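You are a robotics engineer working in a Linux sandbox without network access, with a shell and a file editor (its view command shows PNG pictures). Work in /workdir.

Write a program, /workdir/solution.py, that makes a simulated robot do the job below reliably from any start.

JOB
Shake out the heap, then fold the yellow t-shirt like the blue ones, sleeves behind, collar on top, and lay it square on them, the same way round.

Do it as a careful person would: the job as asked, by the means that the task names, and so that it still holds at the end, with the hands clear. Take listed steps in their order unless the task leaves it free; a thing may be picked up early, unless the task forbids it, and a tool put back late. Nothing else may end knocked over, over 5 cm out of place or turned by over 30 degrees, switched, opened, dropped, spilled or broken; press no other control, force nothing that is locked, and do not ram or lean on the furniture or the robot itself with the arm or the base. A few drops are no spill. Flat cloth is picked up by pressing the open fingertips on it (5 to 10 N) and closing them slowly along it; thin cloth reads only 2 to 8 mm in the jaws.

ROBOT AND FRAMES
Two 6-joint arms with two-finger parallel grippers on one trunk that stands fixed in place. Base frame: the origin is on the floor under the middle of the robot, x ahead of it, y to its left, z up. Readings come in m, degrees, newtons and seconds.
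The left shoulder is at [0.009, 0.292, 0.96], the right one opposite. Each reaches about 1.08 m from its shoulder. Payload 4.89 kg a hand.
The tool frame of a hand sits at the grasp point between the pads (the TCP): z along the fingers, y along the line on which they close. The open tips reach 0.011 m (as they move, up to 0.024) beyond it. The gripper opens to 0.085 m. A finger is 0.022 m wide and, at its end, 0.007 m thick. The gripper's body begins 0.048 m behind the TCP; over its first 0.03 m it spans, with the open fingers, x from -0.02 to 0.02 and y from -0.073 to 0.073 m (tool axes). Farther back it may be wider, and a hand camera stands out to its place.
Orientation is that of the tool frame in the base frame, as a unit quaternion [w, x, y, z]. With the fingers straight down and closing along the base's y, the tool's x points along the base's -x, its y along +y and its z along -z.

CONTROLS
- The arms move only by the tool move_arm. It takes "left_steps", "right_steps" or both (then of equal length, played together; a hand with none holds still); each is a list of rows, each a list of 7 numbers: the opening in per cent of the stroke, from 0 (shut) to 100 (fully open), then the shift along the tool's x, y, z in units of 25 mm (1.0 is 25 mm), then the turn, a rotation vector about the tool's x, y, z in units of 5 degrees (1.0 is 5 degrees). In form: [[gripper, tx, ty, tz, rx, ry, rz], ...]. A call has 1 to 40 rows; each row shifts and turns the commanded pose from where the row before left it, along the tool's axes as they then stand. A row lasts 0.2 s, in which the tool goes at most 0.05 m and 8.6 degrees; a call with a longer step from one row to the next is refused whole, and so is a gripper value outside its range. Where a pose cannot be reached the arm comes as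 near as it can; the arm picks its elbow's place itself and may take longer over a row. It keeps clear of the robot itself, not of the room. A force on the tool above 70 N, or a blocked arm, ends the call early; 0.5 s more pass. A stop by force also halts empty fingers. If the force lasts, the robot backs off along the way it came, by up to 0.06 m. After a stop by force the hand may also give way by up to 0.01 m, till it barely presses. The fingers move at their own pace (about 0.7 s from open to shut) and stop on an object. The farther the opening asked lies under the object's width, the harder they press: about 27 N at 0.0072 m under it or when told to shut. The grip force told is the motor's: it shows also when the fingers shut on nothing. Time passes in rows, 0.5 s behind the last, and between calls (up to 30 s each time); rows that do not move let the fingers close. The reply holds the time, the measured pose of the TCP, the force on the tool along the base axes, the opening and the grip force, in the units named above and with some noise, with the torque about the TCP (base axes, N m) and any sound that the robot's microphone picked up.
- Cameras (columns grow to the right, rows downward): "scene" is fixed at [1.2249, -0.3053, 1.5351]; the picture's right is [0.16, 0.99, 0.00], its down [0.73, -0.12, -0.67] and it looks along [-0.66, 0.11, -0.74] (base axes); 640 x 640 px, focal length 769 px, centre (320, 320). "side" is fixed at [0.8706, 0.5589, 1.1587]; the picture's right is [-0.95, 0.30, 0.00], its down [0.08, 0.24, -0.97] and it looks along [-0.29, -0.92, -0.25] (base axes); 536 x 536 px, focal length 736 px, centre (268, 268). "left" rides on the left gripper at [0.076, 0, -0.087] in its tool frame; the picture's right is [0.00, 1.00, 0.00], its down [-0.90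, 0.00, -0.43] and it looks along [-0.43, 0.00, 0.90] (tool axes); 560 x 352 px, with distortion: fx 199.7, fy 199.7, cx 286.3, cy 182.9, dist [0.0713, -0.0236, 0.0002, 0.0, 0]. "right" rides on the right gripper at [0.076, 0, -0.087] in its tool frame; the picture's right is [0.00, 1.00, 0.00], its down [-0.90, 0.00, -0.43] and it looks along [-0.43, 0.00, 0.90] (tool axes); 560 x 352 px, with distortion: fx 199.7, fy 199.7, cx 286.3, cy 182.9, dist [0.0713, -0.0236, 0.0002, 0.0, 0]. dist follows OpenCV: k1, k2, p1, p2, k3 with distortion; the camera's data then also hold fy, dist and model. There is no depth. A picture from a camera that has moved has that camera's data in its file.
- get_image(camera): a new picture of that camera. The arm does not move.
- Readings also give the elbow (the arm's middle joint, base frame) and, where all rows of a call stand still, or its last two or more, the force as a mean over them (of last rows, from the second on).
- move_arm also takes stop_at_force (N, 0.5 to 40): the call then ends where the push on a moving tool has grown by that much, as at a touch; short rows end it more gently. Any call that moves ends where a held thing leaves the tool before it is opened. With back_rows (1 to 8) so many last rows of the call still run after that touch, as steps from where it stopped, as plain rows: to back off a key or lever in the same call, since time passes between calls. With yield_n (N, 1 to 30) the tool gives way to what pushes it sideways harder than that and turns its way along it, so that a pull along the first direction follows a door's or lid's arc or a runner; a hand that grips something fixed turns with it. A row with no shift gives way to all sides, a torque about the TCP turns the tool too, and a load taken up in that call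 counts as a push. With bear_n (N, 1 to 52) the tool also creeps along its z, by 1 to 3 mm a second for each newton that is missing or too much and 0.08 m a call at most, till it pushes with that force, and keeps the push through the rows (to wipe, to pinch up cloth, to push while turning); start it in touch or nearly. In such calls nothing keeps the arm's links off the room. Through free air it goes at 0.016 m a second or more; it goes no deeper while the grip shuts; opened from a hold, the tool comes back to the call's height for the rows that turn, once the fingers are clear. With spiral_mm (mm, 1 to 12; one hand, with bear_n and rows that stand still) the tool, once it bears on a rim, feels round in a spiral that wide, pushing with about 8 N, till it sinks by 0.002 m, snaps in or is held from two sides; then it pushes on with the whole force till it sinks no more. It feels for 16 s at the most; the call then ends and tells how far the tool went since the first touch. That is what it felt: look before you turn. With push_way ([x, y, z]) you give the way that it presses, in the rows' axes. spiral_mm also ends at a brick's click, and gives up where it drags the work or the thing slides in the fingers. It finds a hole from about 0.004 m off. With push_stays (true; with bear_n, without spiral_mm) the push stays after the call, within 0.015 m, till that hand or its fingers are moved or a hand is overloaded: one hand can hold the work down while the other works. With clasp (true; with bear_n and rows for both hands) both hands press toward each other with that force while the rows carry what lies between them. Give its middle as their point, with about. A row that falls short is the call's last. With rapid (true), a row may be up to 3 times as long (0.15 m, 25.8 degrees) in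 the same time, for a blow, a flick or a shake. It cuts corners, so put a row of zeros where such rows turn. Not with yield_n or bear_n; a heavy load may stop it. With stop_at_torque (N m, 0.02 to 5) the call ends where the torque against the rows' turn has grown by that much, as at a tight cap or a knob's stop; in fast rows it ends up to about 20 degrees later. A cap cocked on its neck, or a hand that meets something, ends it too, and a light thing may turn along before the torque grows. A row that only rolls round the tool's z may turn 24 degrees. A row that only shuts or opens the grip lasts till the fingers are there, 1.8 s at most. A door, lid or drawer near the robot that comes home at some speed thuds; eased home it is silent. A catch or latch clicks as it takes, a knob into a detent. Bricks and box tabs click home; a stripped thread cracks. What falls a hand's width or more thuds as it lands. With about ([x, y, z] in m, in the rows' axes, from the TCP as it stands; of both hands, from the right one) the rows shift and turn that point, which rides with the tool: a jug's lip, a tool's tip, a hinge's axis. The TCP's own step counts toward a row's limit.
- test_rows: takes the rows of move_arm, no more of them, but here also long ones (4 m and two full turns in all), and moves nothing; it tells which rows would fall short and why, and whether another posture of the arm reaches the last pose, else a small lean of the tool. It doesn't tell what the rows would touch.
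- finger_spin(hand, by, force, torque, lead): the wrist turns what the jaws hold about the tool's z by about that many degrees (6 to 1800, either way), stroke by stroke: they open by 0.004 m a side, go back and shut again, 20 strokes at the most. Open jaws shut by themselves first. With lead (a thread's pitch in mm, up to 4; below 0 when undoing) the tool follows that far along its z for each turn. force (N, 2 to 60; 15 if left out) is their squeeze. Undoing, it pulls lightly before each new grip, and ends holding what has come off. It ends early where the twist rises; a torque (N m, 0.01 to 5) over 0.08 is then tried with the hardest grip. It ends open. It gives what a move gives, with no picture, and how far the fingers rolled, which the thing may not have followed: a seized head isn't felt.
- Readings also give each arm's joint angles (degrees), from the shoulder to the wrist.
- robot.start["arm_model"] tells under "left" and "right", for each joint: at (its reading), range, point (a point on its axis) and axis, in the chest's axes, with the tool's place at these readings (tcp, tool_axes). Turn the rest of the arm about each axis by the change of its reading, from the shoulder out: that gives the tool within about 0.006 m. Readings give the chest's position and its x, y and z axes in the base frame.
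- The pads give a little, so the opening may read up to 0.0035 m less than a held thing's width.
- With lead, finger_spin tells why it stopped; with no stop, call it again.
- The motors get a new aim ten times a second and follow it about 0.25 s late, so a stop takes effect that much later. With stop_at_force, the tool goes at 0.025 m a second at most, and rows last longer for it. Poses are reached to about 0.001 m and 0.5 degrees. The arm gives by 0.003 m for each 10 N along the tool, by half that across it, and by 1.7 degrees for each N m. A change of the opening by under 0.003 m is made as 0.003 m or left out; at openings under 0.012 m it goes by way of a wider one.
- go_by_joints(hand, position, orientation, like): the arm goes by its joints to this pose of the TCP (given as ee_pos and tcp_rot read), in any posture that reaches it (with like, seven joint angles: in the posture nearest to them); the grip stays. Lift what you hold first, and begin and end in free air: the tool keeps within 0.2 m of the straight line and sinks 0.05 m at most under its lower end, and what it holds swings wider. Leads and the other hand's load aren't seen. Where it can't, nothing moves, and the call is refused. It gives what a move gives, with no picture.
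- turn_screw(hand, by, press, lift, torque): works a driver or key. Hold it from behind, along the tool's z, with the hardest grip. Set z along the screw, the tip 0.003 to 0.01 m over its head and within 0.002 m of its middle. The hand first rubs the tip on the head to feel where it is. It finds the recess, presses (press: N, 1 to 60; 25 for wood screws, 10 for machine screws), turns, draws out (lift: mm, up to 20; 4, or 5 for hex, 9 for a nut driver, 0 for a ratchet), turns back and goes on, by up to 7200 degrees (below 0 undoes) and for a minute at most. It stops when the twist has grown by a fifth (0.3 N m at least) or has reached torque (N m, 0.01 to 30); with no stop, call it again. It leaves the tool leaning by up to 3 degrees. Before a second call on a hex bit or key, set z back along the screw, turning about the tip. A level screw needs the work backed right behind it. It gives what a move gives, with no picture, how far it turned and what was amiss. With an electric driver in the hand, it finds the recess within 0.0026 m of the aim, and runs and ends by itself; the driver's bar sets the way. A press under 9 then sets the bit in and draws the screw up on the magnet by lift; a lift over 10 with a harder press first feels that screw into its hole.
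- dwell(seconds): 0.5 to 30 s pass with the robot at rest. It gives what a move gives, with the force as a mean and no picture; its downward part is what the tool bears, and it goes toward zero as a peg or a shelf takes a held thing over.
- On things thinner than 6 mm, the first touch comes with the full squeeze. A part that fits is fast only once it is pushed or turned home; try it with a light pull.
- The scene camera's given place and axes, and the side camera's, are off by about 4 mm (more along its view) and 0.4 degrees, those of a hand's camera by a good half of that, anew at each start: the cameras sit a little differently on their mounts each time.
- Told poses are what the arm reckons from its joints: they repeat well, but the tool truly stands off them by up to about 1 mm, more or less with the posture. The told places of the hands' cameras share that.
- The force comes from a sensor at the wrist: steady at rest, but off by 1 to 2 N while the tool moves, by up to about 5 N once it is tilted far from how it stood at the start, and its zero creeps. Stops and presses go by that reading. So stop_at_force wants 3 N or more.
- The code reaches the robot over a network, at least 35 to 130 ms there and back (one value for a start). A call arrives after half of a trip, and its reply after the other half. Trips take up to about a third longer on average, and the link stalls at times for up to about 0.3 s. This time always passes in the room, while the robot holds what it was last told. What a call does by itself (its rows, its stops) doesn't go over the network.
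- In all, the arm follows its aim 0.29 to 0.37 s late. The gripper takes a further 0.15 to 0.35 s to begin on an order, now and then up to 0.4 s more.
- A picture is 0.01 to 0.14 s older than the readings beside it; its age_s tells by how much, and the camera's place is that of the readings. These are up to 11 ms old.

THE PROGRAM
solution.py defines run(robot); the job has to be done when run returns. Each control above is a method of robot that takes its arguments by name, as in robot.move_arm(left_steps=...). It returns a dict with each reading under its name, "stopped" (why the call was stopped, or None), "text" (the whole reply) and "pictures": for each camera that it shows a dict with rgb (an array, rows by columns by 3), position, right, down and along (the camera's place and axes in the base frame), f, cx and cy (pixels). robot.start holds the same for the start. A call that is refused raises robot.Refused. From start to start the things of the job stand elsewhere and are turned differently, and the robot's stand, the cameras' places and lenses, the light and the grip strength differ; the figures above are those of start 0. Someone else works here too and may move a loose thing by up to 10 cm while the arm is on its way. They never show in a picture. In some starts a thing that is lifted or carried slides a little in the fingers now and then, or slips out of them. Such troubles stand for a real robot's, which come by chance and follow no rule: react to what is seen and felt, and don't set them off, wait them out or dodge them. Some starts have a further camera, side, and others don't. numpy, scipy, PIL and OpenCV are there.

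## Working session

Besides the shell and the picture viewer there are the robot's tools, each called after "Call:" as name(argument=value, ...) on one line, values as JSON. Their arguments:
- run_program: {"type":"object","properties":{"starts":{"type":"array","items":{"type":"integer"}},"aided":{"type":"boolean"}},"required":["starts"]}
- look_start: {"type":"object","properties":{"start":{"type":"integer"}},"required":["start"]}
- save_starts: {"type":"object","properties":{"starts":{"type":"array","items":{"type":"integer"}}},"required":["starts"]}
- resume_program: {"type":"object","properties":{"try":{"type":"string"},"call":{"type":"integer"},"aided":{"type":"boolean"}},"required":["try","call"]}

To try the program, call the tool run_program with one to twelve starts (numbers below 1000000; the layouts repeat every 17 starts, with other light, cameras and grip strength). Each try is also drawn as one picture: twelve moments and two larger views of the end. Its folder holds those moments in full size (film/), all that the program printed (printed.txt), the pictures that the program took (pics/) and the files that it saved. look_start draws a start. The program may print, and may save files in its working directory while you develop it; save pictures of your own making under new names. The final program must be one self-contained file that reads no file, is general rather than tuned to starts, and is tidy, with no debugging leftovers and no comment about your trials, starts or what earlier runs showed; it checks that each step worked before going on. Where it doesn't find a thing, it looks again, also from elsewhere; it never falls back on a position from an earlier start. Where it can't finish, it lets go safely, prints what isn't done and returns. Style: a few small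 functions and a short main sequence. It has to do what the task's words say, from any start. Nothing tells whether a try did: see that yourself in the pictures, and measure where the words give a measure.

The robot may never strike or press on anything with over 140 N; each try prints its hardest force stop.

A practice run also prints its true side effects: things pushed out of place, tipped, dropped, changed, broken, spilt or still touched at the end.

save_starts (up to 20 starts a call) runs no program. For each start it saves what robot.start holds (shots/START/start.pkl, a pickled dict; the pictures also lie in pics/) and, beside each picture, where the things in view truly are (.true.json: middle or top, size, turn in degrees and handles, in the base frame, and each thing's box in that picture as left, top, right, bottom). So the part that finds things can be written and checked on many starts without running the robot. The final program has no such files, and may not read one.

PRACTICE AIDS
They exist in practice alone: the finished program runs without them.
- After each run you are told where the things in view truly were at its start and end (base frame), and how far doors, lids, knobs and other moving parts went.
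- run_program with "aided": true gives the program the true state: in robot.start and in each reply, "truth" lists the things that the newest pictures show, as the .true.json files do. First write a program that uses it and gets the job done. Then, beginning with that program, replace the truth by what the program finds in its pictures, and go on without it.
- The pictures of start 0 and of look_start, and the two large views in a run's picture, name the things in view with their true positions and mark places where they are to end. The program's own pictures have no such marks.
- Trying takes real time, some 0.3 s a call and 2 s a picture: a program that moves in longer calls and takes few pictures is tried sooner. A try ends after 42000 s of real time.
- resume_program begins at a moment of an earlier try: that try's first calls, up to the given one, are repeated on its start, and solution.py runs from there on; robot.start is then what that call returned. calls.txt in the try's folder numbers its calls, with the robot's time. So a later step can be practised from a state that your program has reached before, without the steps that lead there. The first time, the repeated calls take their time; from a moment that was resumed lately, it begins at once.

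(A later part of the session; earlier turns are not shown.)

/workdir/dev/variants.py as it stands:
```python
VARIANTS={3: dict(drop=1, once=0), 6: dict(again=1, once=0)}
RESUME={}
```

```bash
cd /workdir/dev; echo 'VARIANTS={}
RESUME={}' > variants.py; cat ends.py flaps2.py sheet.py raw.py replay.py packets.py lg.sh util.py; ls ../runs | tail -40
```

```text
import sys,glob,os,re,subprocess
# ends.py out run...  : strip, packet, final top view, final scene for each run
out=sys.argv[1]; items=[]
for run in sys.argv[2:]:
    fs=sorted(glob.glob(f'/workdir/runs/{run}/pics/*.png')); import json
    P=[(int(os.path.basename(f)[:3]),os.path.basename(f)[4:-4],json.load(open(f[:-3]+'json'))['position'][2]) for f in fs]
    high=[p[0] for p in P if p[1]=='left' and p[2]>1.25 and p[0]>0]
    mid=[p[0] for p in P if p[1]=='left' and 1.17<p[2]<1.21 and p[0]>high[-1]]
    last=[p[0] for p in P if p[1]=='right'][-1]
    items.append(f"{run}:{high[-1]}@0.745@0.26,{mid[-1] if mid else high[-1]}@0.755,{last}@0.797,-1")
subprocess.run(['python','/workdir/dev/sheet.py',out,'4',os.environ.get('SZ','380')]+items)
import sys,glob,os,json,subprocess,re
# flaps2.py out run... : the high views that follow a move of the cloth, from the flat shirt on
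out=sys.argv[1]; items=[]; n=int(os.environ.get('N','5'))
for run in sys.argv[2:]:
    fs=sorted(glob.glob(f'/workdir/runs/{run}/pics/*.png'))
    P=[(int(os.path.basename(f)[:3]),os.path.basename(f)[4:-4],json.load(open(f[:-3]+'json'))['position'][2]) for f in fs]
    high=[p[0] for p in P if p[1]=='left' and p[2]>1.25 and p[0]>0]
    keep=[k for i,k in enumerate(high) if i and k-high[i-1]>4][int(os.environ.get('SKIP','2')):]
    if P[5][1]=='right' and keep and not any(p[1]=='left' and p[2]>1.25 and 4<p[0]<11 for p in P): keep=[k for i,k in enumerate(high) if i and k-high[i-1]>4][1:]
    keep=(keep+keep[-1:]*n)[:n]
    items.append(f"{run}:"+",".join(f"{k}@0.745@0.27" for k in keep))
subprocess.run(['python','/workdir/dev/sheet.py',out,str(n),os.environ.get('SZ','300')]+items)
import sys,glob,os,numpy as np,cv2
from util import *
# usage: sheet.py out cols size item...   item = run:idx[@z[@R]] (top view for hand cams with @z, else raw picture)
out,cols,size=sys.argv[1],int(sys.argv[2]),int(sys.argv[3]); ims=[]
for a in sys.argv[4:]:
    run,_,sels=a.partition(':')
    fs=sorted(glob.glob(f'/workdir/runs/{run}/pics/*.png'))
    for sel in sels.split(','):
        sel,*zr=sel.split('@'); k=int(sel)
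        f=fs[k] if k<0 else [f for f in fs if int(os.path.basename(f)[:3])==k][0]
        p=load(f)
        if zr:
            z=float(zr[0]); R=float(zr[1]) if len(zr)>1 else 0.16
            big=top(p,z,0.1,1.1,-0.5,1.1,0.004).astype(float); m=((np.minimum(big[...,0],big[...,1])-big[...,2])/(big.max(-1)+12)>0.25)&(big[...,0]>big[...,1])
            n,lab,st,cen=cv2.connectedComponentsWithStats(m.astype(np.uint8)); c=p['position'][:2]
            if n>1:
                i=1+np.argmax(st[1:,4]); x,y,w,h=st[i,:4]; c=np.array([1.1-(y+h/2)*0.004,1.1-(x+w/2)*0.004])
            box=(c[0]-R,c[0]+R,c[1]-R,c[1]+R); res=2*R/size
            im=grid(top(p,z,*box,res),*box,res)[:size,:size]
        else:
            im=p['rgb']; h,w=im.shape[:2]; 
            if w>h: im=im[:,(w-h)//2:(w+h)//2]
            im=cv2.resize(im,(size,size),interpolation=cv2.INTER_AREA if h>size else cv2.INTER_CUBIC)
        im=np.ascontiguousarray(im); cv2.putText(im,f'{run} {os.path.basename(f)[:-4]}',(30,im.shape[0]-6),0,0.45,(0,0,255),1); ims.append(im)
montage(ims,cols,out)
import sys,glob,os,numpy as np,cv2
from util import *
# raw.py out cols scale run:idx,idx ... : whole pictures
out,cols,sc=sys.argv[1],int(sys.argv[2]),float(sys.argv[3]); ims=[]
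for a in sys.argv[4:]:
    run,_,sels=a.partition(':')
    fs=sorted(glob.glob(f'/workdir/runs/{run}/pics/*.png'))
    for sel in sels.split(','):
        k=int(sel); f=fs[k] if k<0 else [f for f in fs if int(os.path.basename(f)[:3])==k][0]
        im=cv2.resize(load(f)['rgb'],None,fx=sc,fy=sc,interpolation=cv2.INTER_CUBIC if sc>1 else cv2.INTER_AREA)
        cv2.putText(im,f'{run} {os.path.basename(f)[:-4]}',(10,14),0,0.5,(255,0,0),1); ims.append(im)
montage(ims,cols,out)
import numpy as np,glob,os
from util import *
mod={}; exec(open('/workdir/solution.py').read(),mod); mod['V']['echo']=True
globals().update({k:v for k,v in mod.items() if not k.startswith('__')})
def P(run,k,opening=0.085):
    f=[f for f in sorted(glob.glob(f'/workdir/runs/{run}/pics/*.png')) if int(os.path.basename(f)[:3])==k]
    return [dict(load(x),opening=opening) for x in f][0]
from replay import *
import sys,re,json
for d in sorted(sum([glob.glob(f'/workdir/runs/{p}_start*') for p in sys.argv[1:]],[])):
    run=os.path.basename(d); T=open(d+'/log.txt').read()
    if '\npacket' not in T: continue
    fs=sorted(glob.glob(d+'/pics/*.png'))
    Q=[(int(os.path.basename(f)[:3]),os.path.basename(f)[4:-4],json.load(open(f[:-3]+'json'))['position'][2]) for f in fs]
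    high=[p[0] for p in Q if p[1]=='left' and p[2]>1.25 and p[0]>0]
    mid=[p[0] for p in Q if p[1]=='left' and 1.17<p[2]<1.21 and p[0]>high[-1]]
    if not mid: continue
    s=footprint([P(run,high[-1])])['mask']; b=band_of(s,AHEAD)
    k=footprint([P(run,mid[-1])],0.012)['mask']; c=band_of(k,AHEAD)
    def endang(m,b,sg):
        v=np.linspace(-0.06,0.06,7); e=[extent(m,b['middle']+x*left_of(b['along']),sg*b['along'],0.006) for x in v]
        return -sg*np.degrees(np.arctan(np.polyfit(v,e,1)[0]))+heading(b['along'])
    after=T[T.rindex('\nband'):]; L=[l for l in after.split('\n') if l.startswith('[')]
    w=re.findall(r'w(\d+\.\d)',L[2]); y=re.findall(r' y(-?\d+)',L[2])
    ex=re.search(r'excess (\S+) pull (\S+)',after)
    fold=c['middle']-c['length']/2*c['along']; side=(fold-b['middle'])@left_of(b['along'])
    f=footprint([P(run,[p[0] for p in Q if p[1]=='right'][-1])],0.058)['mask']; g=band_of(f,AHEAD)
    print(run,'L%2d'%(int(run[9:])%17),f"y{b['middle'][1]:.2f} strip {heading(b['along']):5.1f} hem {endang(s,b,1):5.1f} top {endang(s,b,-1):5.1f} w{b['width']:.3f} | packet {heading(c['along']):5.1f} fold {endang(k,c,-1):5.1f} foldside {side:6.3f} w{c['width']:.3f} | final w{g['width']:.3f} fold-axis {endang(f,g,-1)-heading(g['along']):5.1f} | grips",w,y, ex and [round(float(x),2) for x in ex.groups()])
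for r in "$@"; do echo == $r; grep -v "^\[" /workdir/runs/$r/log.txt | grep -v "   pic\|truth\|changed\|corners\|^layout\|^pile \[\|^area\|infeas" | sed 's/np.float64//g; s/array//g' | sed -E 's/([0-9]\.[0-9]{3})[0-9]+/\1/g; s/  +/ /g' | awk '/^fold in/{printf "%s/%s:%s ", $3,$4,$NF; f=1; next} f{print ""; f=0} {print}' | cut -c1-230; done
import numpy as np, cv2, json, pickle
from PIL import Image
def project(pic, P):
    P=np.asarray(P,float); d=P-np.asarray(pic['position'])
    x=d@np.asarray(pic['right']); y=d@np.asarray(pic['down']); z=d@np.asarray(pic['along'])
    zz=np.maximum(z,1e-3); a=x/zz; b=y/zz
    ok=z>0.02
    if 'dist' in pic:
        k1,k2,p1,p2,k3=pic['dist']; r2=a*a+b*b
        ok&=r2<3.0
        g=1+k1*r2+k2*r2**2+k3*r2**3
        a,b=a*g+2*p1*a*b+p2*(r2+2*a*a), b*g+p1*(r2+2*b*b)+2*p2*a*b
    u=pic['f']*a+pic['cx']; v=pic.get('fy',pic['f'])*b+pic['cy']
    return np.where(ok,u,-1e4),np.where(ok,v,-1e4)
def top(pic,z=0.74,x0=0.1,x1=1.15,y0=-0.6,y1=1.2,res=0.002):
    # image: up = +x, left = +y
    xs=np.arange(x1,x0,-res); ys=np.arange(y1,y0,-res)
    X,Y=np.meshgrid(xs,ys,indexing='ij')
    u,v=project(pic,np.stack([X,Y,np.full_like(X,z)],-1))
    return cv2.remap(pic['rgb'],u.astype(np.float32),v.astype(np.float32),cv2.INTER_LINEAR)
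def grid(im,x0=0.1,x1=1.15,y0=-0.6,y1=1.2,res=0.002,step=0.1):
    im=im.copy()
    for x in np.arange(np.ceil(x0/step)*step,x1,step):
        r=int(round((x1-x)/res)); 
        cv2.putText(im,f'{x:.2f}',(2,r),0,0.35,(255,0,0),1)
        for y in np.arange(np.ceil(y0/step)*step,y1,step):
            c=int(round((y1-y)/res)); cv2.drawMarker(im,(c,r),(255,0,0),cv2.MARKER_CROSS,5,1)
    for y in np.arange(np.ceil(y0/step)*step,y1,step):
        c=int(round((y1-y)/res)); cv2.putText(im,f'{y:.1f}',(c-8,10),0,0.35,(255,0,0),1)
    return im
def load(path):
    p=json.load(open(path.replace('.png','.json')))
    p={k:(np.array(v) if isinstance(v,list) else v) for k,v in p.items()}
    p['rgb']=np.array(Image.open(path).convert('RGB')); return p
def montage(ims,cols,path,scale=1):
    h=max(i.shape[0] for i in ims); w=max(i.shape[1] for i in ims)
    rows=(len(ims)+cols-1)//cols
    M=np.zeros((rows*h,cols*w,3),np.uint8)
    for k,i in enumerate(ims):
        if i.ndim==2: i=np.dstack([i]*3)
        M[k//cols*h:k//cols*h+i.shape[0],k%cols*w:k%cols*w+i.shape[1]]=i
    if scale!=1: M=cv2.resize(M,None,fx=scale,fy=scale,interpolation=cv2.INTER_AREA if scale<1 else cv2.INTER_CUBIC)
    Image.fromarray(M).save(path)
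013_start12
013_start16
013_start4
013_start5
013_start7
013_start9
014_start17
014_start18
014_start21
014_start22
014_start24
014_start26
014_start29
014_start33
015_start17
016_start16
017_start34
017_start35
017_start36
017_start38
017_start39
017_start41
017_start43
017_start44
017_start46
017_start47
017_start49
017_start50
018_start37
018_start40
018_start42
018_start45
018_start48
018_start51
018_start52
018_start56
018_start60
018_start63
018_start64
018_start67
```

```bash
cd /workdir/dev; ./lg.sh 018_start63 018_start67 2>&1 | head -150; python packets.py 017 018
```

```text
bash: line 159: ./lg.sh: Permission denied
017_start35 L 1 y0.47 strip  -7.1 hem  -7.3 top  -5.0 w0.198 | packet  -4.0 fold  -5.0 foldside -0.012 w0.206 | final w0.212 fold-axis  -0.1 | grips ['3.5', '2.9'] ['-97', '103'] [0.09, 0.07]
017_start36 L 2 y0.42 strip  -4.1 hem  -4.0 top  -4.4 w0.188 | packet  -2.7 fold  -1.2 foldside -0.004 w0.197 | final w0.211 fold-axis   4.6 | grips ['3.2', '4.1'] ['-94', '86'] [0.04, 0.04]
017_start38 L 4 y0.33 strip   1.6 hem  -1.6 top   0.2 w0.198 | packet   0.6 fold  -0.6 foldside -0.000 w0.198 | final w0.194 fold-axis  -0.3 | grips ['6.7', '3.9'] ['-78', '92'] [0.03, 0.03]
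017_start39 L 5 y0.49 strip   0.8 hem   7.4 top   1.6 w0.182 | packet   7.0 fold   9.9 foldside -0.025 w0.187 | final w0.223 fold-axis  11.8 | grips ['3.6', '4.3'] ['-89', '91'] [0.15, 0.07]
017_start41 L 7 y0.19 strip  -0.7 hem  -5.1 top  -2.5 w0.189 | packet  -1.4 fold   1.6 foldside -0.012 w0.198 | final w0.206 fold-axis  -2.7 | grips ['5.7', '5.3'] ['-91', '89'] [0.05, 0.05]
017_start43 L 9 y0.43 strip   3.1 hem  -0.7 top   1.9 w0.195 | packet  11.1 fold  12.9 foldside -0.035 w0.201 | final w0.222 fold-axis   8.1 | grips ['3.2', '3.8'] ['-87', '93'] [0.05, 0.05]
017_start44 L10 y0.20 strip  -2.6 hem  -3.8 top  -4.9 w0.189 | packet  -0.2 fold   1.0 foldside -0.012 w0.196 | final w0.199 fold-axis   0.6 | grips ['3.2', '6.1'] ['-93', '87'] [0.03, 0.03]
017_start47 L13 y0.33 strip  -1.2 hem   1.0 top  -4.7 w0.188 | packet  -2.2 fold   3.9 foldside -0.007 w0.198 | final w0.210 fold-axis   4.0 | grips ['2.9', '4.8'] ['-91', '89'] [0.04, 0.04]
017_start49 L15 y0.19 strip  -2.0 hem  -0.8 top  -3.6 w0.192 | packet  -0.6 fold  -1.3 foldside -0.008 w0.193 | final w0.199 fold-axis   1.8 | grips ['2.9', '3.8'] ['-92', '88'] [0.03, 0.03]
018_start42 L 8 y0.46 strip   0.9 hem   3.3 top   1.0 w0.186 | packet   8.6 fold   8.0 foldside -0.008 w0.185 | final w0.184 fold-axis  -0.7 | grips ['2.9', '4.7'] ['-89', '91'] [0.1, 0.06]
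018_start45 L11 y0.34 strip   1.8 hem  -1.6 top  -0.6 w0.182 | packet   4.3 fold   5.9 foldside -0.009 w0.181 | final w0.192 fold-axis   2.4 | grips ['3.6', '4.0'] ['-88', '92'] [0.04, 0.04]
018_start48 L14 y0.41 strip   2.7 hem   2.8 top   0.6 w0.182 | packet   7.3 fold  10.5 foldside -0.026 w0.195 | final w0.190 fold-axis  -2.9 | grips ['4.7', '7.2'] ['-87', '93'] [0.04, 0.04]
018_start51 L 0 y0.20 strip  -0.5 hem  -4.1 top  -2.3 w0.181 | packet   1.8 fold   1.1 foldside -0.002 w0.185 | final w0.186 fold-axis  -2.3 | grips ['3.1', '5.4'] ['-91', '89'] [0.04, 0.04]
018_start52 L 1 y0.49 strip   1.2 hem   4.2 top  -0.6 w0.179 | packet   7.7 fold   7.0 foldside -0.019 w0.179 | final w0.186 fold-axis  -1.1 | grips ['3.2', '4.0'] ['-89', '101'] [0.16, 0.06]
018_start56 L 5 y0.50 strip   4.7 hem   3.8 top   2.7 w0.173 | packet   9.2 fold   8.9 foldside -0.007 w0.174 | final w0.212 fold-axis   7.6 | grips ['3.8', '3.5'] ['-85', '105'] [0.15, 0.05]
018_start60 L 9 y0.43 strip   2.8 hem  -1.1 top   0.3 w0.184 | packet   8.1 fold  11.0 foldside -0.024 w0.199 | final w0.215 fold-axis   8.8 | grips ['5.9', '4.7'] ['-87', '93'] [0.05, 0.05]
018_start63 L12 y0.55 strip  -3.0 hem  -2.8 top  -5.5 w0.185 | packet   4.6 fold   5.5 foldside -0.021 w0.182 | final w0.198 fold-axis   7.7 | grips ['4.6', '2.8'] ['-93', '127'] [0.16, 0.01]
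018_start64 L13 y0.33 strip   0.2 hem   3.5 top  -3.9 w0.185 | packet   5.0 fold   3.7 foldside -0.022 w0.186 | final w0.194 fold-axis   1.2 | grips ['2.7', '4.7'] ['-90', '90'] [0.04, 0.04]
018_start67 L16 y0.54 strip  -1.3 hem  -5.3 top  -4.5 w0.199 | packet   7.5 fold   6.3 foldside -0.021 w0.201 | final w0.220 fold-axis   0.7 | grips ['2.9', '3.6'] ['-71', '129'] [0.12, 0.0]
```

```bash
cd /workdir/dev; SZ=380 python ends.py /tmp/e1.png 018_start63 018_start67 018_start56 018_start60; bash lg.sh 018_start63 018_start67 018_start56 018_start60
```

```text
== 018_start63
wall 0.87
flat True [-1. 0.] 0.285 0.778
hem end 0.71 0
flat False [-1. 0.] 0.445 1.0
-1/0.3:0.125 -1/0.022:0.058 -1/0.38:-0.001 -1/0.3:-0.002 -1/0.022:0.004 1/0.3:0.111 1/0.022:0.064 1/0.38:-0.006 1/0.3:-0.002 1/0.022:0.008 
band {'middle': ([0.532, 0.553]), 'along': ([ 0.999, -0.052]), 'length': (0.440), 'width': (0.185), 'widths': ([0.174, 0.174, 0.176, 0.178, 0.18 , 0.186, 0.188, 0.188, 0.188])}
top limit 0.604 excess 0.157 pull 0.009
hem seen from [0.425 0.559] ends [0.177 0.176]
 sides 0.079 -0.083
hem seen from [0.502 0.553] ends [0.099 0.1 ]
 sides 0.081 -0.095
packet {'middle': ([0.543, 0.546]), 'along': ([0.997, 0.081]), 'length': (0.212), 'width': (0.182), 'widths': ([0.186, 0.186, 0.186, 0.184, 0.184, 0.184, 0.182, 0.18 , 0.178])} True
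pile now (([ 0.013, -0.007]), (-0.751), 0.204, 0.187)
== 018_start67
wall 0.934
flat True [-1. 0.] 0.285 0.776
hem end 0.7 -20
flat False [-1. 0.] 0.442 1.0
-1/0.3:0.130 -1/0.022:0.042 -1/0.38:0.011 -1/0.3:0.012 -1/0.022:-0.003 1/0.3:0.119 1/0.022:0.026 1/0.38:0.019 1/0.3:0.018 1/0.022:0.025 
band {'middle': ([0.5 , 0.542]), 'along': ([ 1. , -0.023]), 'length': (0.434), 'width': (0.199), 'widths': ([0.194, 0.192, 0.19 , 0.198, 0.202, 0.202, 0.202, 0.198, 0.192])}
top limit 0.604 excess 0.122 pull 0.0
hem seen from [0.425 0.543] ends [0.178 0.166]
 sides 0.097 -0.090
hem seen from [0.497 0.545] ends [0.102 0.096]
 sides 0.094 -0.094
packet {'middle': ([0.541, 0.537]), 'along': ([0.991, 0.131]), 'length': (0.224), 'width': (0.201), 'widths': ([0.208, 0.208, 0.206, 0.202, 0.202, 0.2 , 0.198, 0.19 , 0.184])} True
pile now (([ 0.005, -0.005]), (-1.386), 0.207, 0.189)
== 018_start56
wall 0.908
flat True [-0.999 0.035] 0.282 0.765
hem end 0.755 0
flat False [-1. -0.017] 0.438 1.0
-1/0.3:0.127 -1/0.022:0.056 -1/0.38:-0.008 -1/0.3:-0.002 -1/0.022:-0.014 1/0.3:0.107 1/0.022:0.073 1/0.38:-0.007 1/0.3:-0.010 1/0.022:-0.006 
band {'middle': ([0.565, 0.498]), 'along': ([0.997, 0.082]), 'length': (0.430), 'width': (0.172), 'widths': ([0.164, 0.166, 0.166, 0.17 , 0.174, 0.176, 0.178, 0.176, 0.172])}
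top limit 0.634 excess 0.154 pull 0.049
hem seen from [0.456 0.489] ends [0.186 0.189]
 sides 0.082 -0.086
hem seen from [0.543 0.495] ends [0.092 0.095]
 sides 0.085 -0.086
packet {'middle': ([0.572, 0.499]), 'along': ([0.987, 0.16 ]), 'length': (0.208), 'width': (0.173), 'widths': ([0.18 , 0.18 , 0.18 , 0.178, 0.176, 0.178, 0.176, 0.172, 0.17 ])} True
pile now (([ 0.01 , -0.004]), (-3.081), 0.204, 0.186)
== 018_start60
wall 0.87
flat True [-1. 0.] 0.281 0.759
hem end 0.755 0
flat False [-1. -0.017] 0.439 1.0
-1/0.3:0.120 -1/0.022:0.032 -1/0.38:-0.001 -1/0.3:0.001 -1/0.022:-0.021 1/0.3:0.119 1/0.022:0.050 1/0.38:0.001 1/0.3:-0.000 1/0.022:-0.002 
band {'middle': ([0.571, 0.432]), 'along': ([0.999, 0.049]), 'length': (0.436), 'width': (0.183), 'widths': ([0.176, 0.176, 0.176, 0.18 , 0.184, 0.188, 0.188, 0.184, 0.18 ])}
top limit 0.745 excess 0.053 pull 0.051
hem seen from [0.565 0.432] ends [0.173 0.179]
 sides 0.089 -0.103
hem seen from [0.641 0.428] ends [0.092 0.099]
 sides 0.096 -0.097
packet {'middle': ([0.674, 0.423]), 'along': ([0.99 , 0.141]), 'length': (0.217), 'width': (0.198), 'widths': ([0.196, 0.2 , 0.202, 0.204, 0.204, 0.204, 0.204, 0.206, 0.202])} True
pile now (([0.011, 0.002]), (-0.624), 0.203, 0.197)
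```

View /tmp/e1.png

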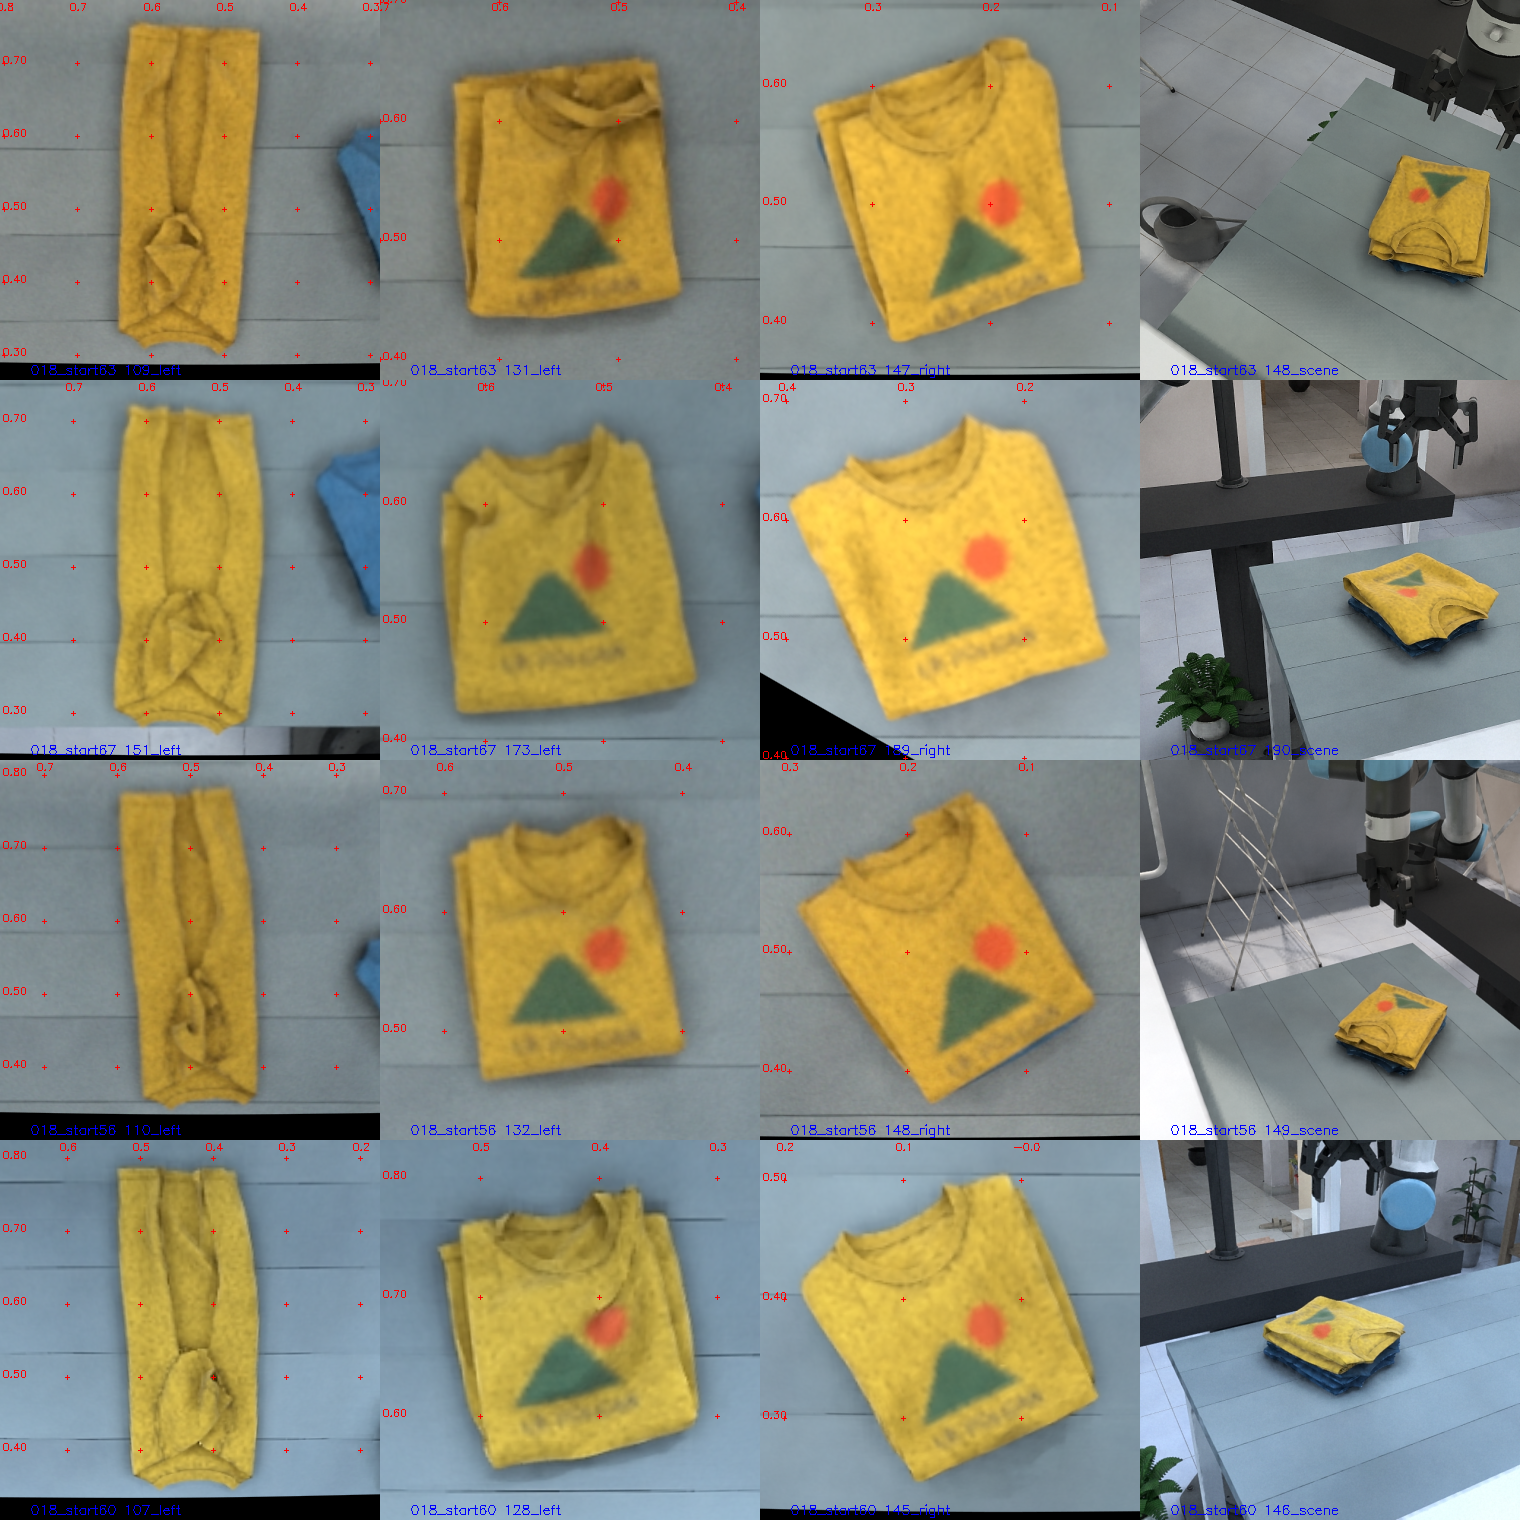

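```bash
cd /workdir/runs; for r in 018_start63 018_start67 018_start56 018_start60 018_start51; do echo $r; grep truth $r/log.txt | tail -2 | cut -c1-400; cat $r/printed.txt | tail -3; done; ls 018_start63; sed -n '/^band/,/^packet/p' 018_start63/log.txt | cut -c1-260
```

```text
018_start63
   truth right {'centre': [0.508, 0.23, 0.794], 'top_z': 0.819, 'own_corners': [[0.6, 0.296, 0.791], [0.638, 0.202, 0.803], [0.528, 0.249, 0.793], [0.462, 0.283, 0.791]], 'lies_open': 0.28, 'neck': [0.602, 0.249, 0.787]}
   truth scene {'centre': [0.508, 0.23, 0.794], 'top_z': 0.819, 'own_corners': [[0.6, 0.296, 0.791], [0.638, 0.202, 0.803], [0.528, 0.249, 0.793], [0.462, 0.283, 0.791]], 'lies_open': 0.28, 'neck': [0.602, 0.249, 0.787]}
off [-0.002 -0.014] size 0.213 0.202 fill 0.932
Not done neatly: the shirt lies folded on the pile, its edges within 2.6 cm and its size within 2.4 cm of the pile's.
018_start67
   truth right {'centre': [0.552, 0.259, 0.794], 'top_z': 0.817, 'own_corners': [[0.625, 0.339, 0.792], [0.641, 0.23, 0.79], [0.576, 0.28, 0.802], [0.576, 0.293, 0.787]], 'lies_open': 0.32, 'neck': [0.661, 0.294, 0.783]}
   truth scene {'centre': [0.552, 0.259, 0.794], 'top_z': 0.817, 'own_corners': [[0.625, 0.339, 0.792], [0.641, 0.23, 0.79], [0.576, 0.28, 0.802], [0.576, 0.293, 0.787]], 'lies_open': 0.32, 'neck': [0.661, 0.294, 0.783]}
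off [-0.    -0.005] size 0.226 0.215 fill 0.919
Not done neatly: the shirt lies folded on the pile, its edges within 2.3 cm and its size within 3.6 cm of the pile's.
018_start56
   truth right {'centre': [0.5, 0.165, 0.795], 'top_z': 0.818, 'own_corners': [[0.571, 0.23, 0.803], [0.613, 0.198, 0.798], [0.52, 0.166, 0.797], [0.464, 0.227, 0.798]], 'lies_open': 0.26, 'neck': [0.595, 0.204, 0.796]}
   truth scene {'centre': [0.5, 0.165, 0.795], 'top_z': 0.818, 'own_corners': [[0.571, 0.23, 0.803], [0.613, 0.198, 0.798], [0.52, 0.166, 0.797], [0.464, 0.227, 0.798]], 'lies_open': 0.26, 'neck': [0.595, 0.204, 0.796]}
off [ 0.006 -0.001] size 0.211 0.181 fill 0.956
Done: the shirt lies folded on the pile, its edges within 0.6 cm and its size within 0.4 cm of the pile's.
018_start60
   truth right {'centre': [0.374, 0.059, 0.793], 'top_z': 0.815, 'own_corners': [[0.449, 0.147, 0.791], [0.475, 0.05, 0.796], [0.385, 0.085, 0.79], [0.424, 0.049, 0.79]], 'lies_open': 0.29, 'neck': [0.47, 0.105, 0.787]}
   truth scene {'centre': [0.374, 0.059, 0.793], 'top_z': 0.815, 'own_corners': [[0.449, 0.147, 0.791], [0.475, 0.05, 0.796], [0.385, 0.085, 0.79], [0.424, 0.049, 0.79]], 'lies_open': 0.29, 'neck': [0.47, 0.105, 0.787]}
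off [0.001 0.001] size 0.215 0.202 fill 0.922
Done: the shirt lies folded on the pile, its edges within 1.2 cm and its size within 2.3 cm of the pile's.
018_start51
   truth right {'centre': [0.584, -0.153, 0.794], 'top_z': 0.82, 'own_corners': [[0.688, -0.119, 0.792], [0.678, -0.181, 0.797], [0.595, -0.164, 0.795], [0.582, -0.158, 0.787]], 'lies_open': 0.27, 'neck': [0.689, -0.152, 0.79]}
   truth scene {'centre': [0.584, -0.153, 0.794], 'top_z': 0.82, 'own_corners': [[0.688, -0.119, 0.792], [0.678, -0.181, 0.797], [0.595, -0.164, 0.795], [0.582, -0.158, 0.787]], 'lies_open': 0.27, 'neck': [0.689, -0.152, 0.79]}
off [ 0.008 -0.001] size 0.214 0.186 fill 0.95
Done: the shirt lies folded on the pile, its edges within 0.9 cm and its size within 1.0 cm of the pile's.
calls.txt
film
film.png
log.txt
pics
printed.txt
solution.py
band {'middle': array([0.532, 0.553]), 'along': array([ 0.999, -0.052]), 'length': np.float64(0.4408654254424244), 'width': np.float64(0.18533888376303637), 'widths': array([0.174, 0.174, 0.176, 0.178, 0.18 , 0.186, 0.188, 0.188, 0.188])}
[ 2760s  151.9] 20r l:[0.33, 0.635, 0.821] y-93 l[6, 0] w54.2 F[-0.1, 0.0, 0.6] r:[0.326, 0.484, 0.827] y127 l[-10, 24] w54.2 F[-0.7, -1.3, 1.0] 
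   truth left {'centre': [0.522, 0.555, 0.748], 'top_z': 0.788, 'own_corners': [[0.737, 0.56, 0.756], [0.731, 0.517, 0.758], [0.445, 0.567, 0.751], [0.447, 0.574, 0.786]], 'lies_open': 0.5, 'neck': [0.319, 0.558, 0.742]}
   changed 0.0 seen 0.9925952045133991
   truth right {'centre': [0.522, 0.555, 0.748], 'top_z': 0.788, 'own_corners': [[0.737, 0.56, 0.756], [0.731, 0.517, 0.758], [0.445, 0.567, 0.751], [0.447, 0.574, 0.786]], 'lies_open': 0.5, 'neck': [0.319, 0.558, 0.742]}
   changed 0.0 seen 1.0
[ 2781s  153.9]  4r l:[0.33, 0.635, 0.742] y-93 l[6, 0] w54.2 F[-0.8, 0.3, 0.8] r:[0.324, 0.485, 0.747] y127 l[-10, 24] w54.2 F[-0.1, -1.5, 0.7] 
[ 2849s  155.8]  6r l:[0.354, 0.634, 0.744] y-93 l[6, 0] w4.6 F[-2.5, 0.4, 6.4] r:[0.344, 0.5, 0.747] y127 l[-10, 24] w2.8 F[-1.7, -2.1, 4.5] 
top limit 0.6049999999999999 excess 0.15754686642042548 pull 0.00994193413289618
[ 2938s  158.6]  9r l:[0.346, 0.633, 0.976] y-93 l[0, 0] w3.5 F[-0.8, -0.3, -0.8] r:[0.333, 0.501, 0.976] y127 l[0, 24] w2.8 F[-0.8, -1.4, 0.2] 
[ 3071s  161.2]  9r l:[0.482, 0.627, 0.793] y-93 l[0, 0] w3.5 F[-0.7, 0.4, 0.5] r:[0.471, 0.493, 0.794] y127 l[12, 18] w2.8 F[-1.0, -0.9, 0.8] 
[ 3142s  162.7]  2r l:[0.43, 0.625, 0.794] y-93 l[0, 0] w3.5 F[-0.2, -0.2, 0.3] r:[0.419, 0.491, 0.794] y127 l[0, 18] w2.8 F[0.0, -0.7, 0.5] 
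   truth left {'centre': [0.445, 0.556, 0.757], 'top_z': 0.816, 'own_corners': [[0.59, 0.564, 0.756], [0.585, 0.521, 0.758], [0.406, 0.565, 0.759], [0.414, 0.609, 0.749]], 'lies_open': 0.29, 'neck': [0.404, 0.558, 0.785]}
   truth right {'centre': [0.445, 0.556, 0.757], 'top_z': 0.816, 'own_corners': [[0.59, 0.564, 0.756], [0.585, 0.521, 0.758], [0.406, 0.565, 0.759], [0.414, 0.609, 0.749]], 'lies_open': 0.29, 'neck': [0.404, 0.558, 0.785]}
hem seen from [0.425 0.559] ends [0.177 0.176]
   sides 0.07996382003623359 -0.08327778775664746
[ 3219s  164.5]  3r l:[0.507, 0.618, 0.809] y-93 l[0, 0] w3.5 F[-0.7, 0.0, 0.0] r:[0.495, 0.485, 0.808] y127 l[12, 18] w2.8 F[-0.4, -1.0, 0.3] 
   truth left {'centre': [0.469, 0.553, 0.76], 'top_z': 0.834, 'own_corners': [[0.591, 0.565, 0.756], [0.585, 0.521, 0.758], [0.444, 0.559, 0.759], [0.439, 0.609, 0.749]], 'lies_open': 0.27, 'neck': [0.479, 0.547, 0.812]}
   truth right {'centre': [0.469, 0.553, 0.76], 'top_z': 0.834, 'own_corners': [[0.591, 0.565, 0.756], [0.585, 0.521, 0.758], [0.444, 0.559, 0.759], [0.439, 0.609, 0.749]], 'lies_open': 0.27, 'neck': [0.48, 0.547, 0.812]}
hem seen from [0.502 0.553] ends [0.099 0.1  ]
   sides 0.08182979472904783 -0.09560174024890931
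[ 3301s  166.8]  5r l:[0.606, 0.606, 0.757] y-93 l[0, 0] w4.6 F[-1.2, 0.0, 1.9] r:[0.594, 0.473, 0.757] y127 l[12, 30] w2.8 F[-1.2, -1.4, 2.5] 
[ 3379s  169.0]  7r l:[0.637, 0.605, 0.816] y-93 l[0, 0] w22.4 F[-0.5, 0.1, 0.0] r:[0.626, 0.472, 0.817] y127 l[12, 36] w22.0 F[-0.7, -1.5, 0.7] 
[ 3403s  173.2] 17r l:[0.45, 0.801, 1.099] y0 l[0, 0] w85.1 F[-0.2, -0.2, -0.3] r:[0.558, 0.239, 1.043] y0 l[-4, 0] w85.1 F[0.2, -0.3, 0.1] 
   truth right {'centre': [0.534, 0.545, 0.755], 'top_z': 0.793, 'own_corners': [[0.632, 0.572, 0.755], [0.638, 0.53, 0.758], [0.517, 0.546, 0.757], [0.5, 0.603, 0.749]], 'lies_open': 0.25, 'neck': [0.606, 0.525, 0.774]}
pile [0.51  0.239] [0.94  0.342] 0.21062463116645813 0.17724996399879456
[ 3414s  177.1] 14r l:[0.567, 0.544, 1.074] y-0 l[-2, 0] w85.1 F[-0.5, 0.3, 0.3] r:[0.447, -0.35, 1.099] y0 l[0, 0] w85.1 F[-0.3, -0.3, 0.3] 
   truth left {'centre': [0.534, 0.545, 0.755], 'top_z': 0.793, 'own_corners': [[0.632, 0.572, 0.755], [0.638, 0.53, 0.758], [0.517, 0.546, 0.757], [0.5, 0.603, 0.749]], 'lies_open': 0.25, 'neck': [0.606, 0.525, 0.774]}
packet {'middle': array([0.543, 0.546]), 'along': array([0.997, 0.081]), 'length': np.float64(0.21208813551410255), 'width': np.float64(0.182489463005248), 'widths': array([0.186, 0.186, 0.186, 0.184, 0.184, 0.184, 0.182, 0.18 , 0.178])} True
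```

```bash
cd /workdir/dev; ls ../runs/018_start63/pics/*.png | tail -42 | xargs -n1 basename | tr '\n' ' '; ls ../runs/018_start60/pics/*.png | tail -42 | xargs -n1 basename | tr '\n' ' '; sed -n '/^band/,/^packet/p' ../runs/018_start60/log.txt | cut -c1-260 | grep -v "truth right\|changed"; cat ../runs/018_start63/calls.txt | tail -45 | cut -c1-150
```

```text
003_right.png 006_right.png 009_left.png 011_left.png 014_left.png 015_right.png 017_left.png 018_right.png 034_left.png 037_left.png 038_right.png 051_left.png 054_left.png 056_left.png 058_left.png 066_left.png 069_left.png 076_left.png 079_left.png 081_left.png 083_left.png 085_left.png 093_left.png 095_left.png 103_left.png 105_left.png 107_left.png 109_left.png 112_left.png 113_right.png 120_left.png 121_right.png 123_left.png 124_right.png 129_right.png 131_left.png 133_left.png 134_right.png 140_left.png 141_right.png 147_right.png 148_scene.png 003_right.png 006_right.png 008_right.png 011_left.png 013_left.png 015_left.png 016_right.png 019_left.png 020_right.png 035_left.png 037_left.png 038_right.png 052_left.png 054_left.png 056_left.png 064_left.png 067_left.png 074_left.png 077_left.png 079_left.png 081_left.png 083_left.png 091_left.png 093_left.png 101_left.png 103_left.png 105_left.png 107_left.png 110_left.png 111_right.png 117_left.png 118_right.png 120_left.png 121_right.png 126_right.png 128_left.png 131_left.png 132_right.png 138_left.png 139_right.png 145_right.png 146_scene.png band {'middle': array([0.571, 0.432]), 'along': array([0.999, 0.049]), 'length': np.float64(0.43617199050579525), 'width': np.float64(0.183664494680765), 'widths': array([0.176, 0.176, 0.176, 0.18 , 0.184, 0.188, 0.188, 0.184, 0.18 ])}
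[ 2605s  145.7] 17r l:[0.365, 0.486, 0.822] y-87 l[6, -5] w48.0 F[0.0, 0.3, 0.2] r:[0.374, 0.365, 0.822] y93 l[6, 5] w48.4 F[-0.4, -0.1, -0.2] 
   truth left {'centre': [0.56, 0.434, 0.748], 'top_z': 0.784, 'own_corners': [[0.783, 0.477, 0.76], [0.775, 0.418, 0.775], [0.489, 0.439, 0.761], [0.47, 0.394, 0.756]], 'lies_open': 0.5, 'neck': [0.361, 0.424, 0.742]}
[ 2650s  148.5]  4r l:[0.365, 0.488, 0.743] y-87 l[6, -5] w48.0 F[-0.1, 0.7, 0.1] r:[0.371, 0.367, 0.744] y93 l[6, 5] w48.4 F[-0.1, 0.6, 0.2] 
[ 2745s  151.1]  6r l:[0.388, 0.489, 0.744] y-87 l[6, -5] w5.9 F[-1.5, 1.3, 5.9] r:[0.394, 0.368, 0.743] y93 l[6, 5] w4.7 F[1.0, 0.1, 7.9] 
top limit 0.745 excess 0.05363551724514059 pull 0.051094869378672525
[ 2861s  154.1]  7r l:[0.366, 0.488, 0.793] y-87 l[0, 0] w3.1 F[0.2, -0.7, 0.1] r:[0.372, 0.367, 0.793] y93 l[0, 6] w3.5 F[-0.2, 0.4, -0.4] 
[ 2937s  156.2]  7r l:[0.562, 0.492, 0.794] y-87 l[0, 0] w3.1 F[-0.1, -0.3, 0.3] r:[0.567, 0.371, 0.793] y93 l[6, 6] w3.5 F[0.3, 0.9, -0.4] 
   truth left {'centre': [0.561, 0.429, 0.757], 'top_z': 0.808, 'own_corners': [[0.726, 0.476, 0.759], [0.73, 0.388, 0.761], [0.506, 0.442, 0.763], [0.518, 0.386, 0.756]], 'lies_open': 0.34, 'neck': [0.558, 0.428, 0.804]}
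hem seen from [0.565 0.432] ends [0.173 0.179]
   sides 0.08966102655102315 -0.10338078547076086
[ 3027s  157.9]  3r l:[0.637, 0.49, 0.809] y-87 l[0, 0] w3.1 F[0.2, -0.7, -0.1] r:[0.643, 0.367, 0.809] y93 l[12, 12] w3.5 F[-0.2, 0.6, -0.6] 
   truth left {'centre': [0.601, 0.428, 0.76], 'top_z': 0.823, 'own_corners': [[0.727, 0.475, 0.759], [0.73, 0.388, 0.761], [0.581, 0.444, 0.757], [0.585, 0.388, 0.755]], 'lies_open': 0.29, 'neck': [0.633, 0.424, 0.819]}
hem seen from [0.641 0.428] ends [0.092 0.099]
   sides 0.09681433154246456 -0.0975403972570916
[ 3151s  160.0]  5r l:[0.732, 0.494, 0.757] y-87 l[0, 0] w3.1 F[-1.0, -0.9, 2.4] r:[0.738, 0.372, 0.759] y93 l[24, 24] w3.5 F[-1.3, 1.0, 1.2] 
[ 3244s  162.2]  7r l:[0.763, 0.496, 0.816] y-87 l[0, 0] w21.8 F[0.1, -0.1, -0.1] r:[0.769, 0.373, 0.816] y93 l[30, 30] w21.5 F[-0.1, 0.0, -1.5] 
[ 3257s  165.8] 14r l:[0.449, 0.801, 1.1] y0 l[0, 0] w85.0 F[0.2, -0.4, 0.1] r:[0.422, 0.058, 1.043] y-0 l[-4, 0] w84.6 F[-0.3, 0.2, -0.1] 
pile [0.375 0.058] [0.919 0.394] 0.21274067056179047 0.1795072067975998
[ 3266s  169.6] 10r l:[0.701, 0.43, 1.074] y-0 l[-2, 0] w85.0 F[0.1, -0.6, 0.1] r:[0.449, -0.348, 1.1] y0 l[0, 0] w84.6 F[0.3, 0.7, -0.2] 
   truth left {'centre': [0.668, 0.424, 0.754], 'top_z': 0.781, 'own_corners': [[0.755, 0.482, 0.751], [0.768, 0.395, 0.751], [0.665, 0.439, 0.756], [0.672, 0.385, 0.752]], 'lies_open': 0.27, 'neck': [0.774, 0.436, 0.742]}
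packet {'middle': array([0.674, 0.423]), 'along': array([0.99 , 0.141]), 'length': np.float64(0.21732970683243125), 'width': np.float64(0.19887098359984157), 'widths': array([0.196, 0.2  , 0.202, 0.204, 0.204, 0.204, 0.204, 0.206, 0.202])} True
77 136.4 s move_arm
78 138.4 s move_arm
79 140.6 s move_arm
80 143.2 s move_arm
81 143.2 s get_image
82 144.3 s move_arm
83 144.4 s get_image
84 145.5 s move_arm
85 145.5 s get_image
86 146.6 s move_arm
87 146.7 s get_image
88 151.9 s move_arm
89 152.0 s get_image
90 152.2 s get_image
91 153.9 s move_arm
92 155.8 s move_arm
93 158.6 s move_arm
94 161.2 s move_arm
95 162.7 s move_arm
96 162.7 s get_image
97 162.8 s get_image
98 164.5 s move_arm
99 164.6 s get_image
100 164.8 s get_image
101 166.8 s move_arm
102 169.0 s move_arm
103 173.2 s move_arm
104 173.3 s get_image
105 177.1 s move_arm
106 177.2 s get_image
107 182.2 s move_arm
108 182.2 s get_image
109 182.4 s get_image
110 184.1 s move_arm
111 186.8 s move_arm
112 189.0 s move_arm
113 191.9 s move_arm
114 191.9 s get_image
115 192.0 s get_image
116 195.6 s move_arm
117 197.9 s move_arm
118 200.1 s move_arm
119 203.9 s move_arm
120 204.0 s get_image
121 204.2 s get_image
```

```bash
cd /workdir/dev; python raw.py /tmp/r1.png 2 1.3 018_start63:120,121,123,124 018_start60:117,118,120,121
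```

```text
(no output)
```

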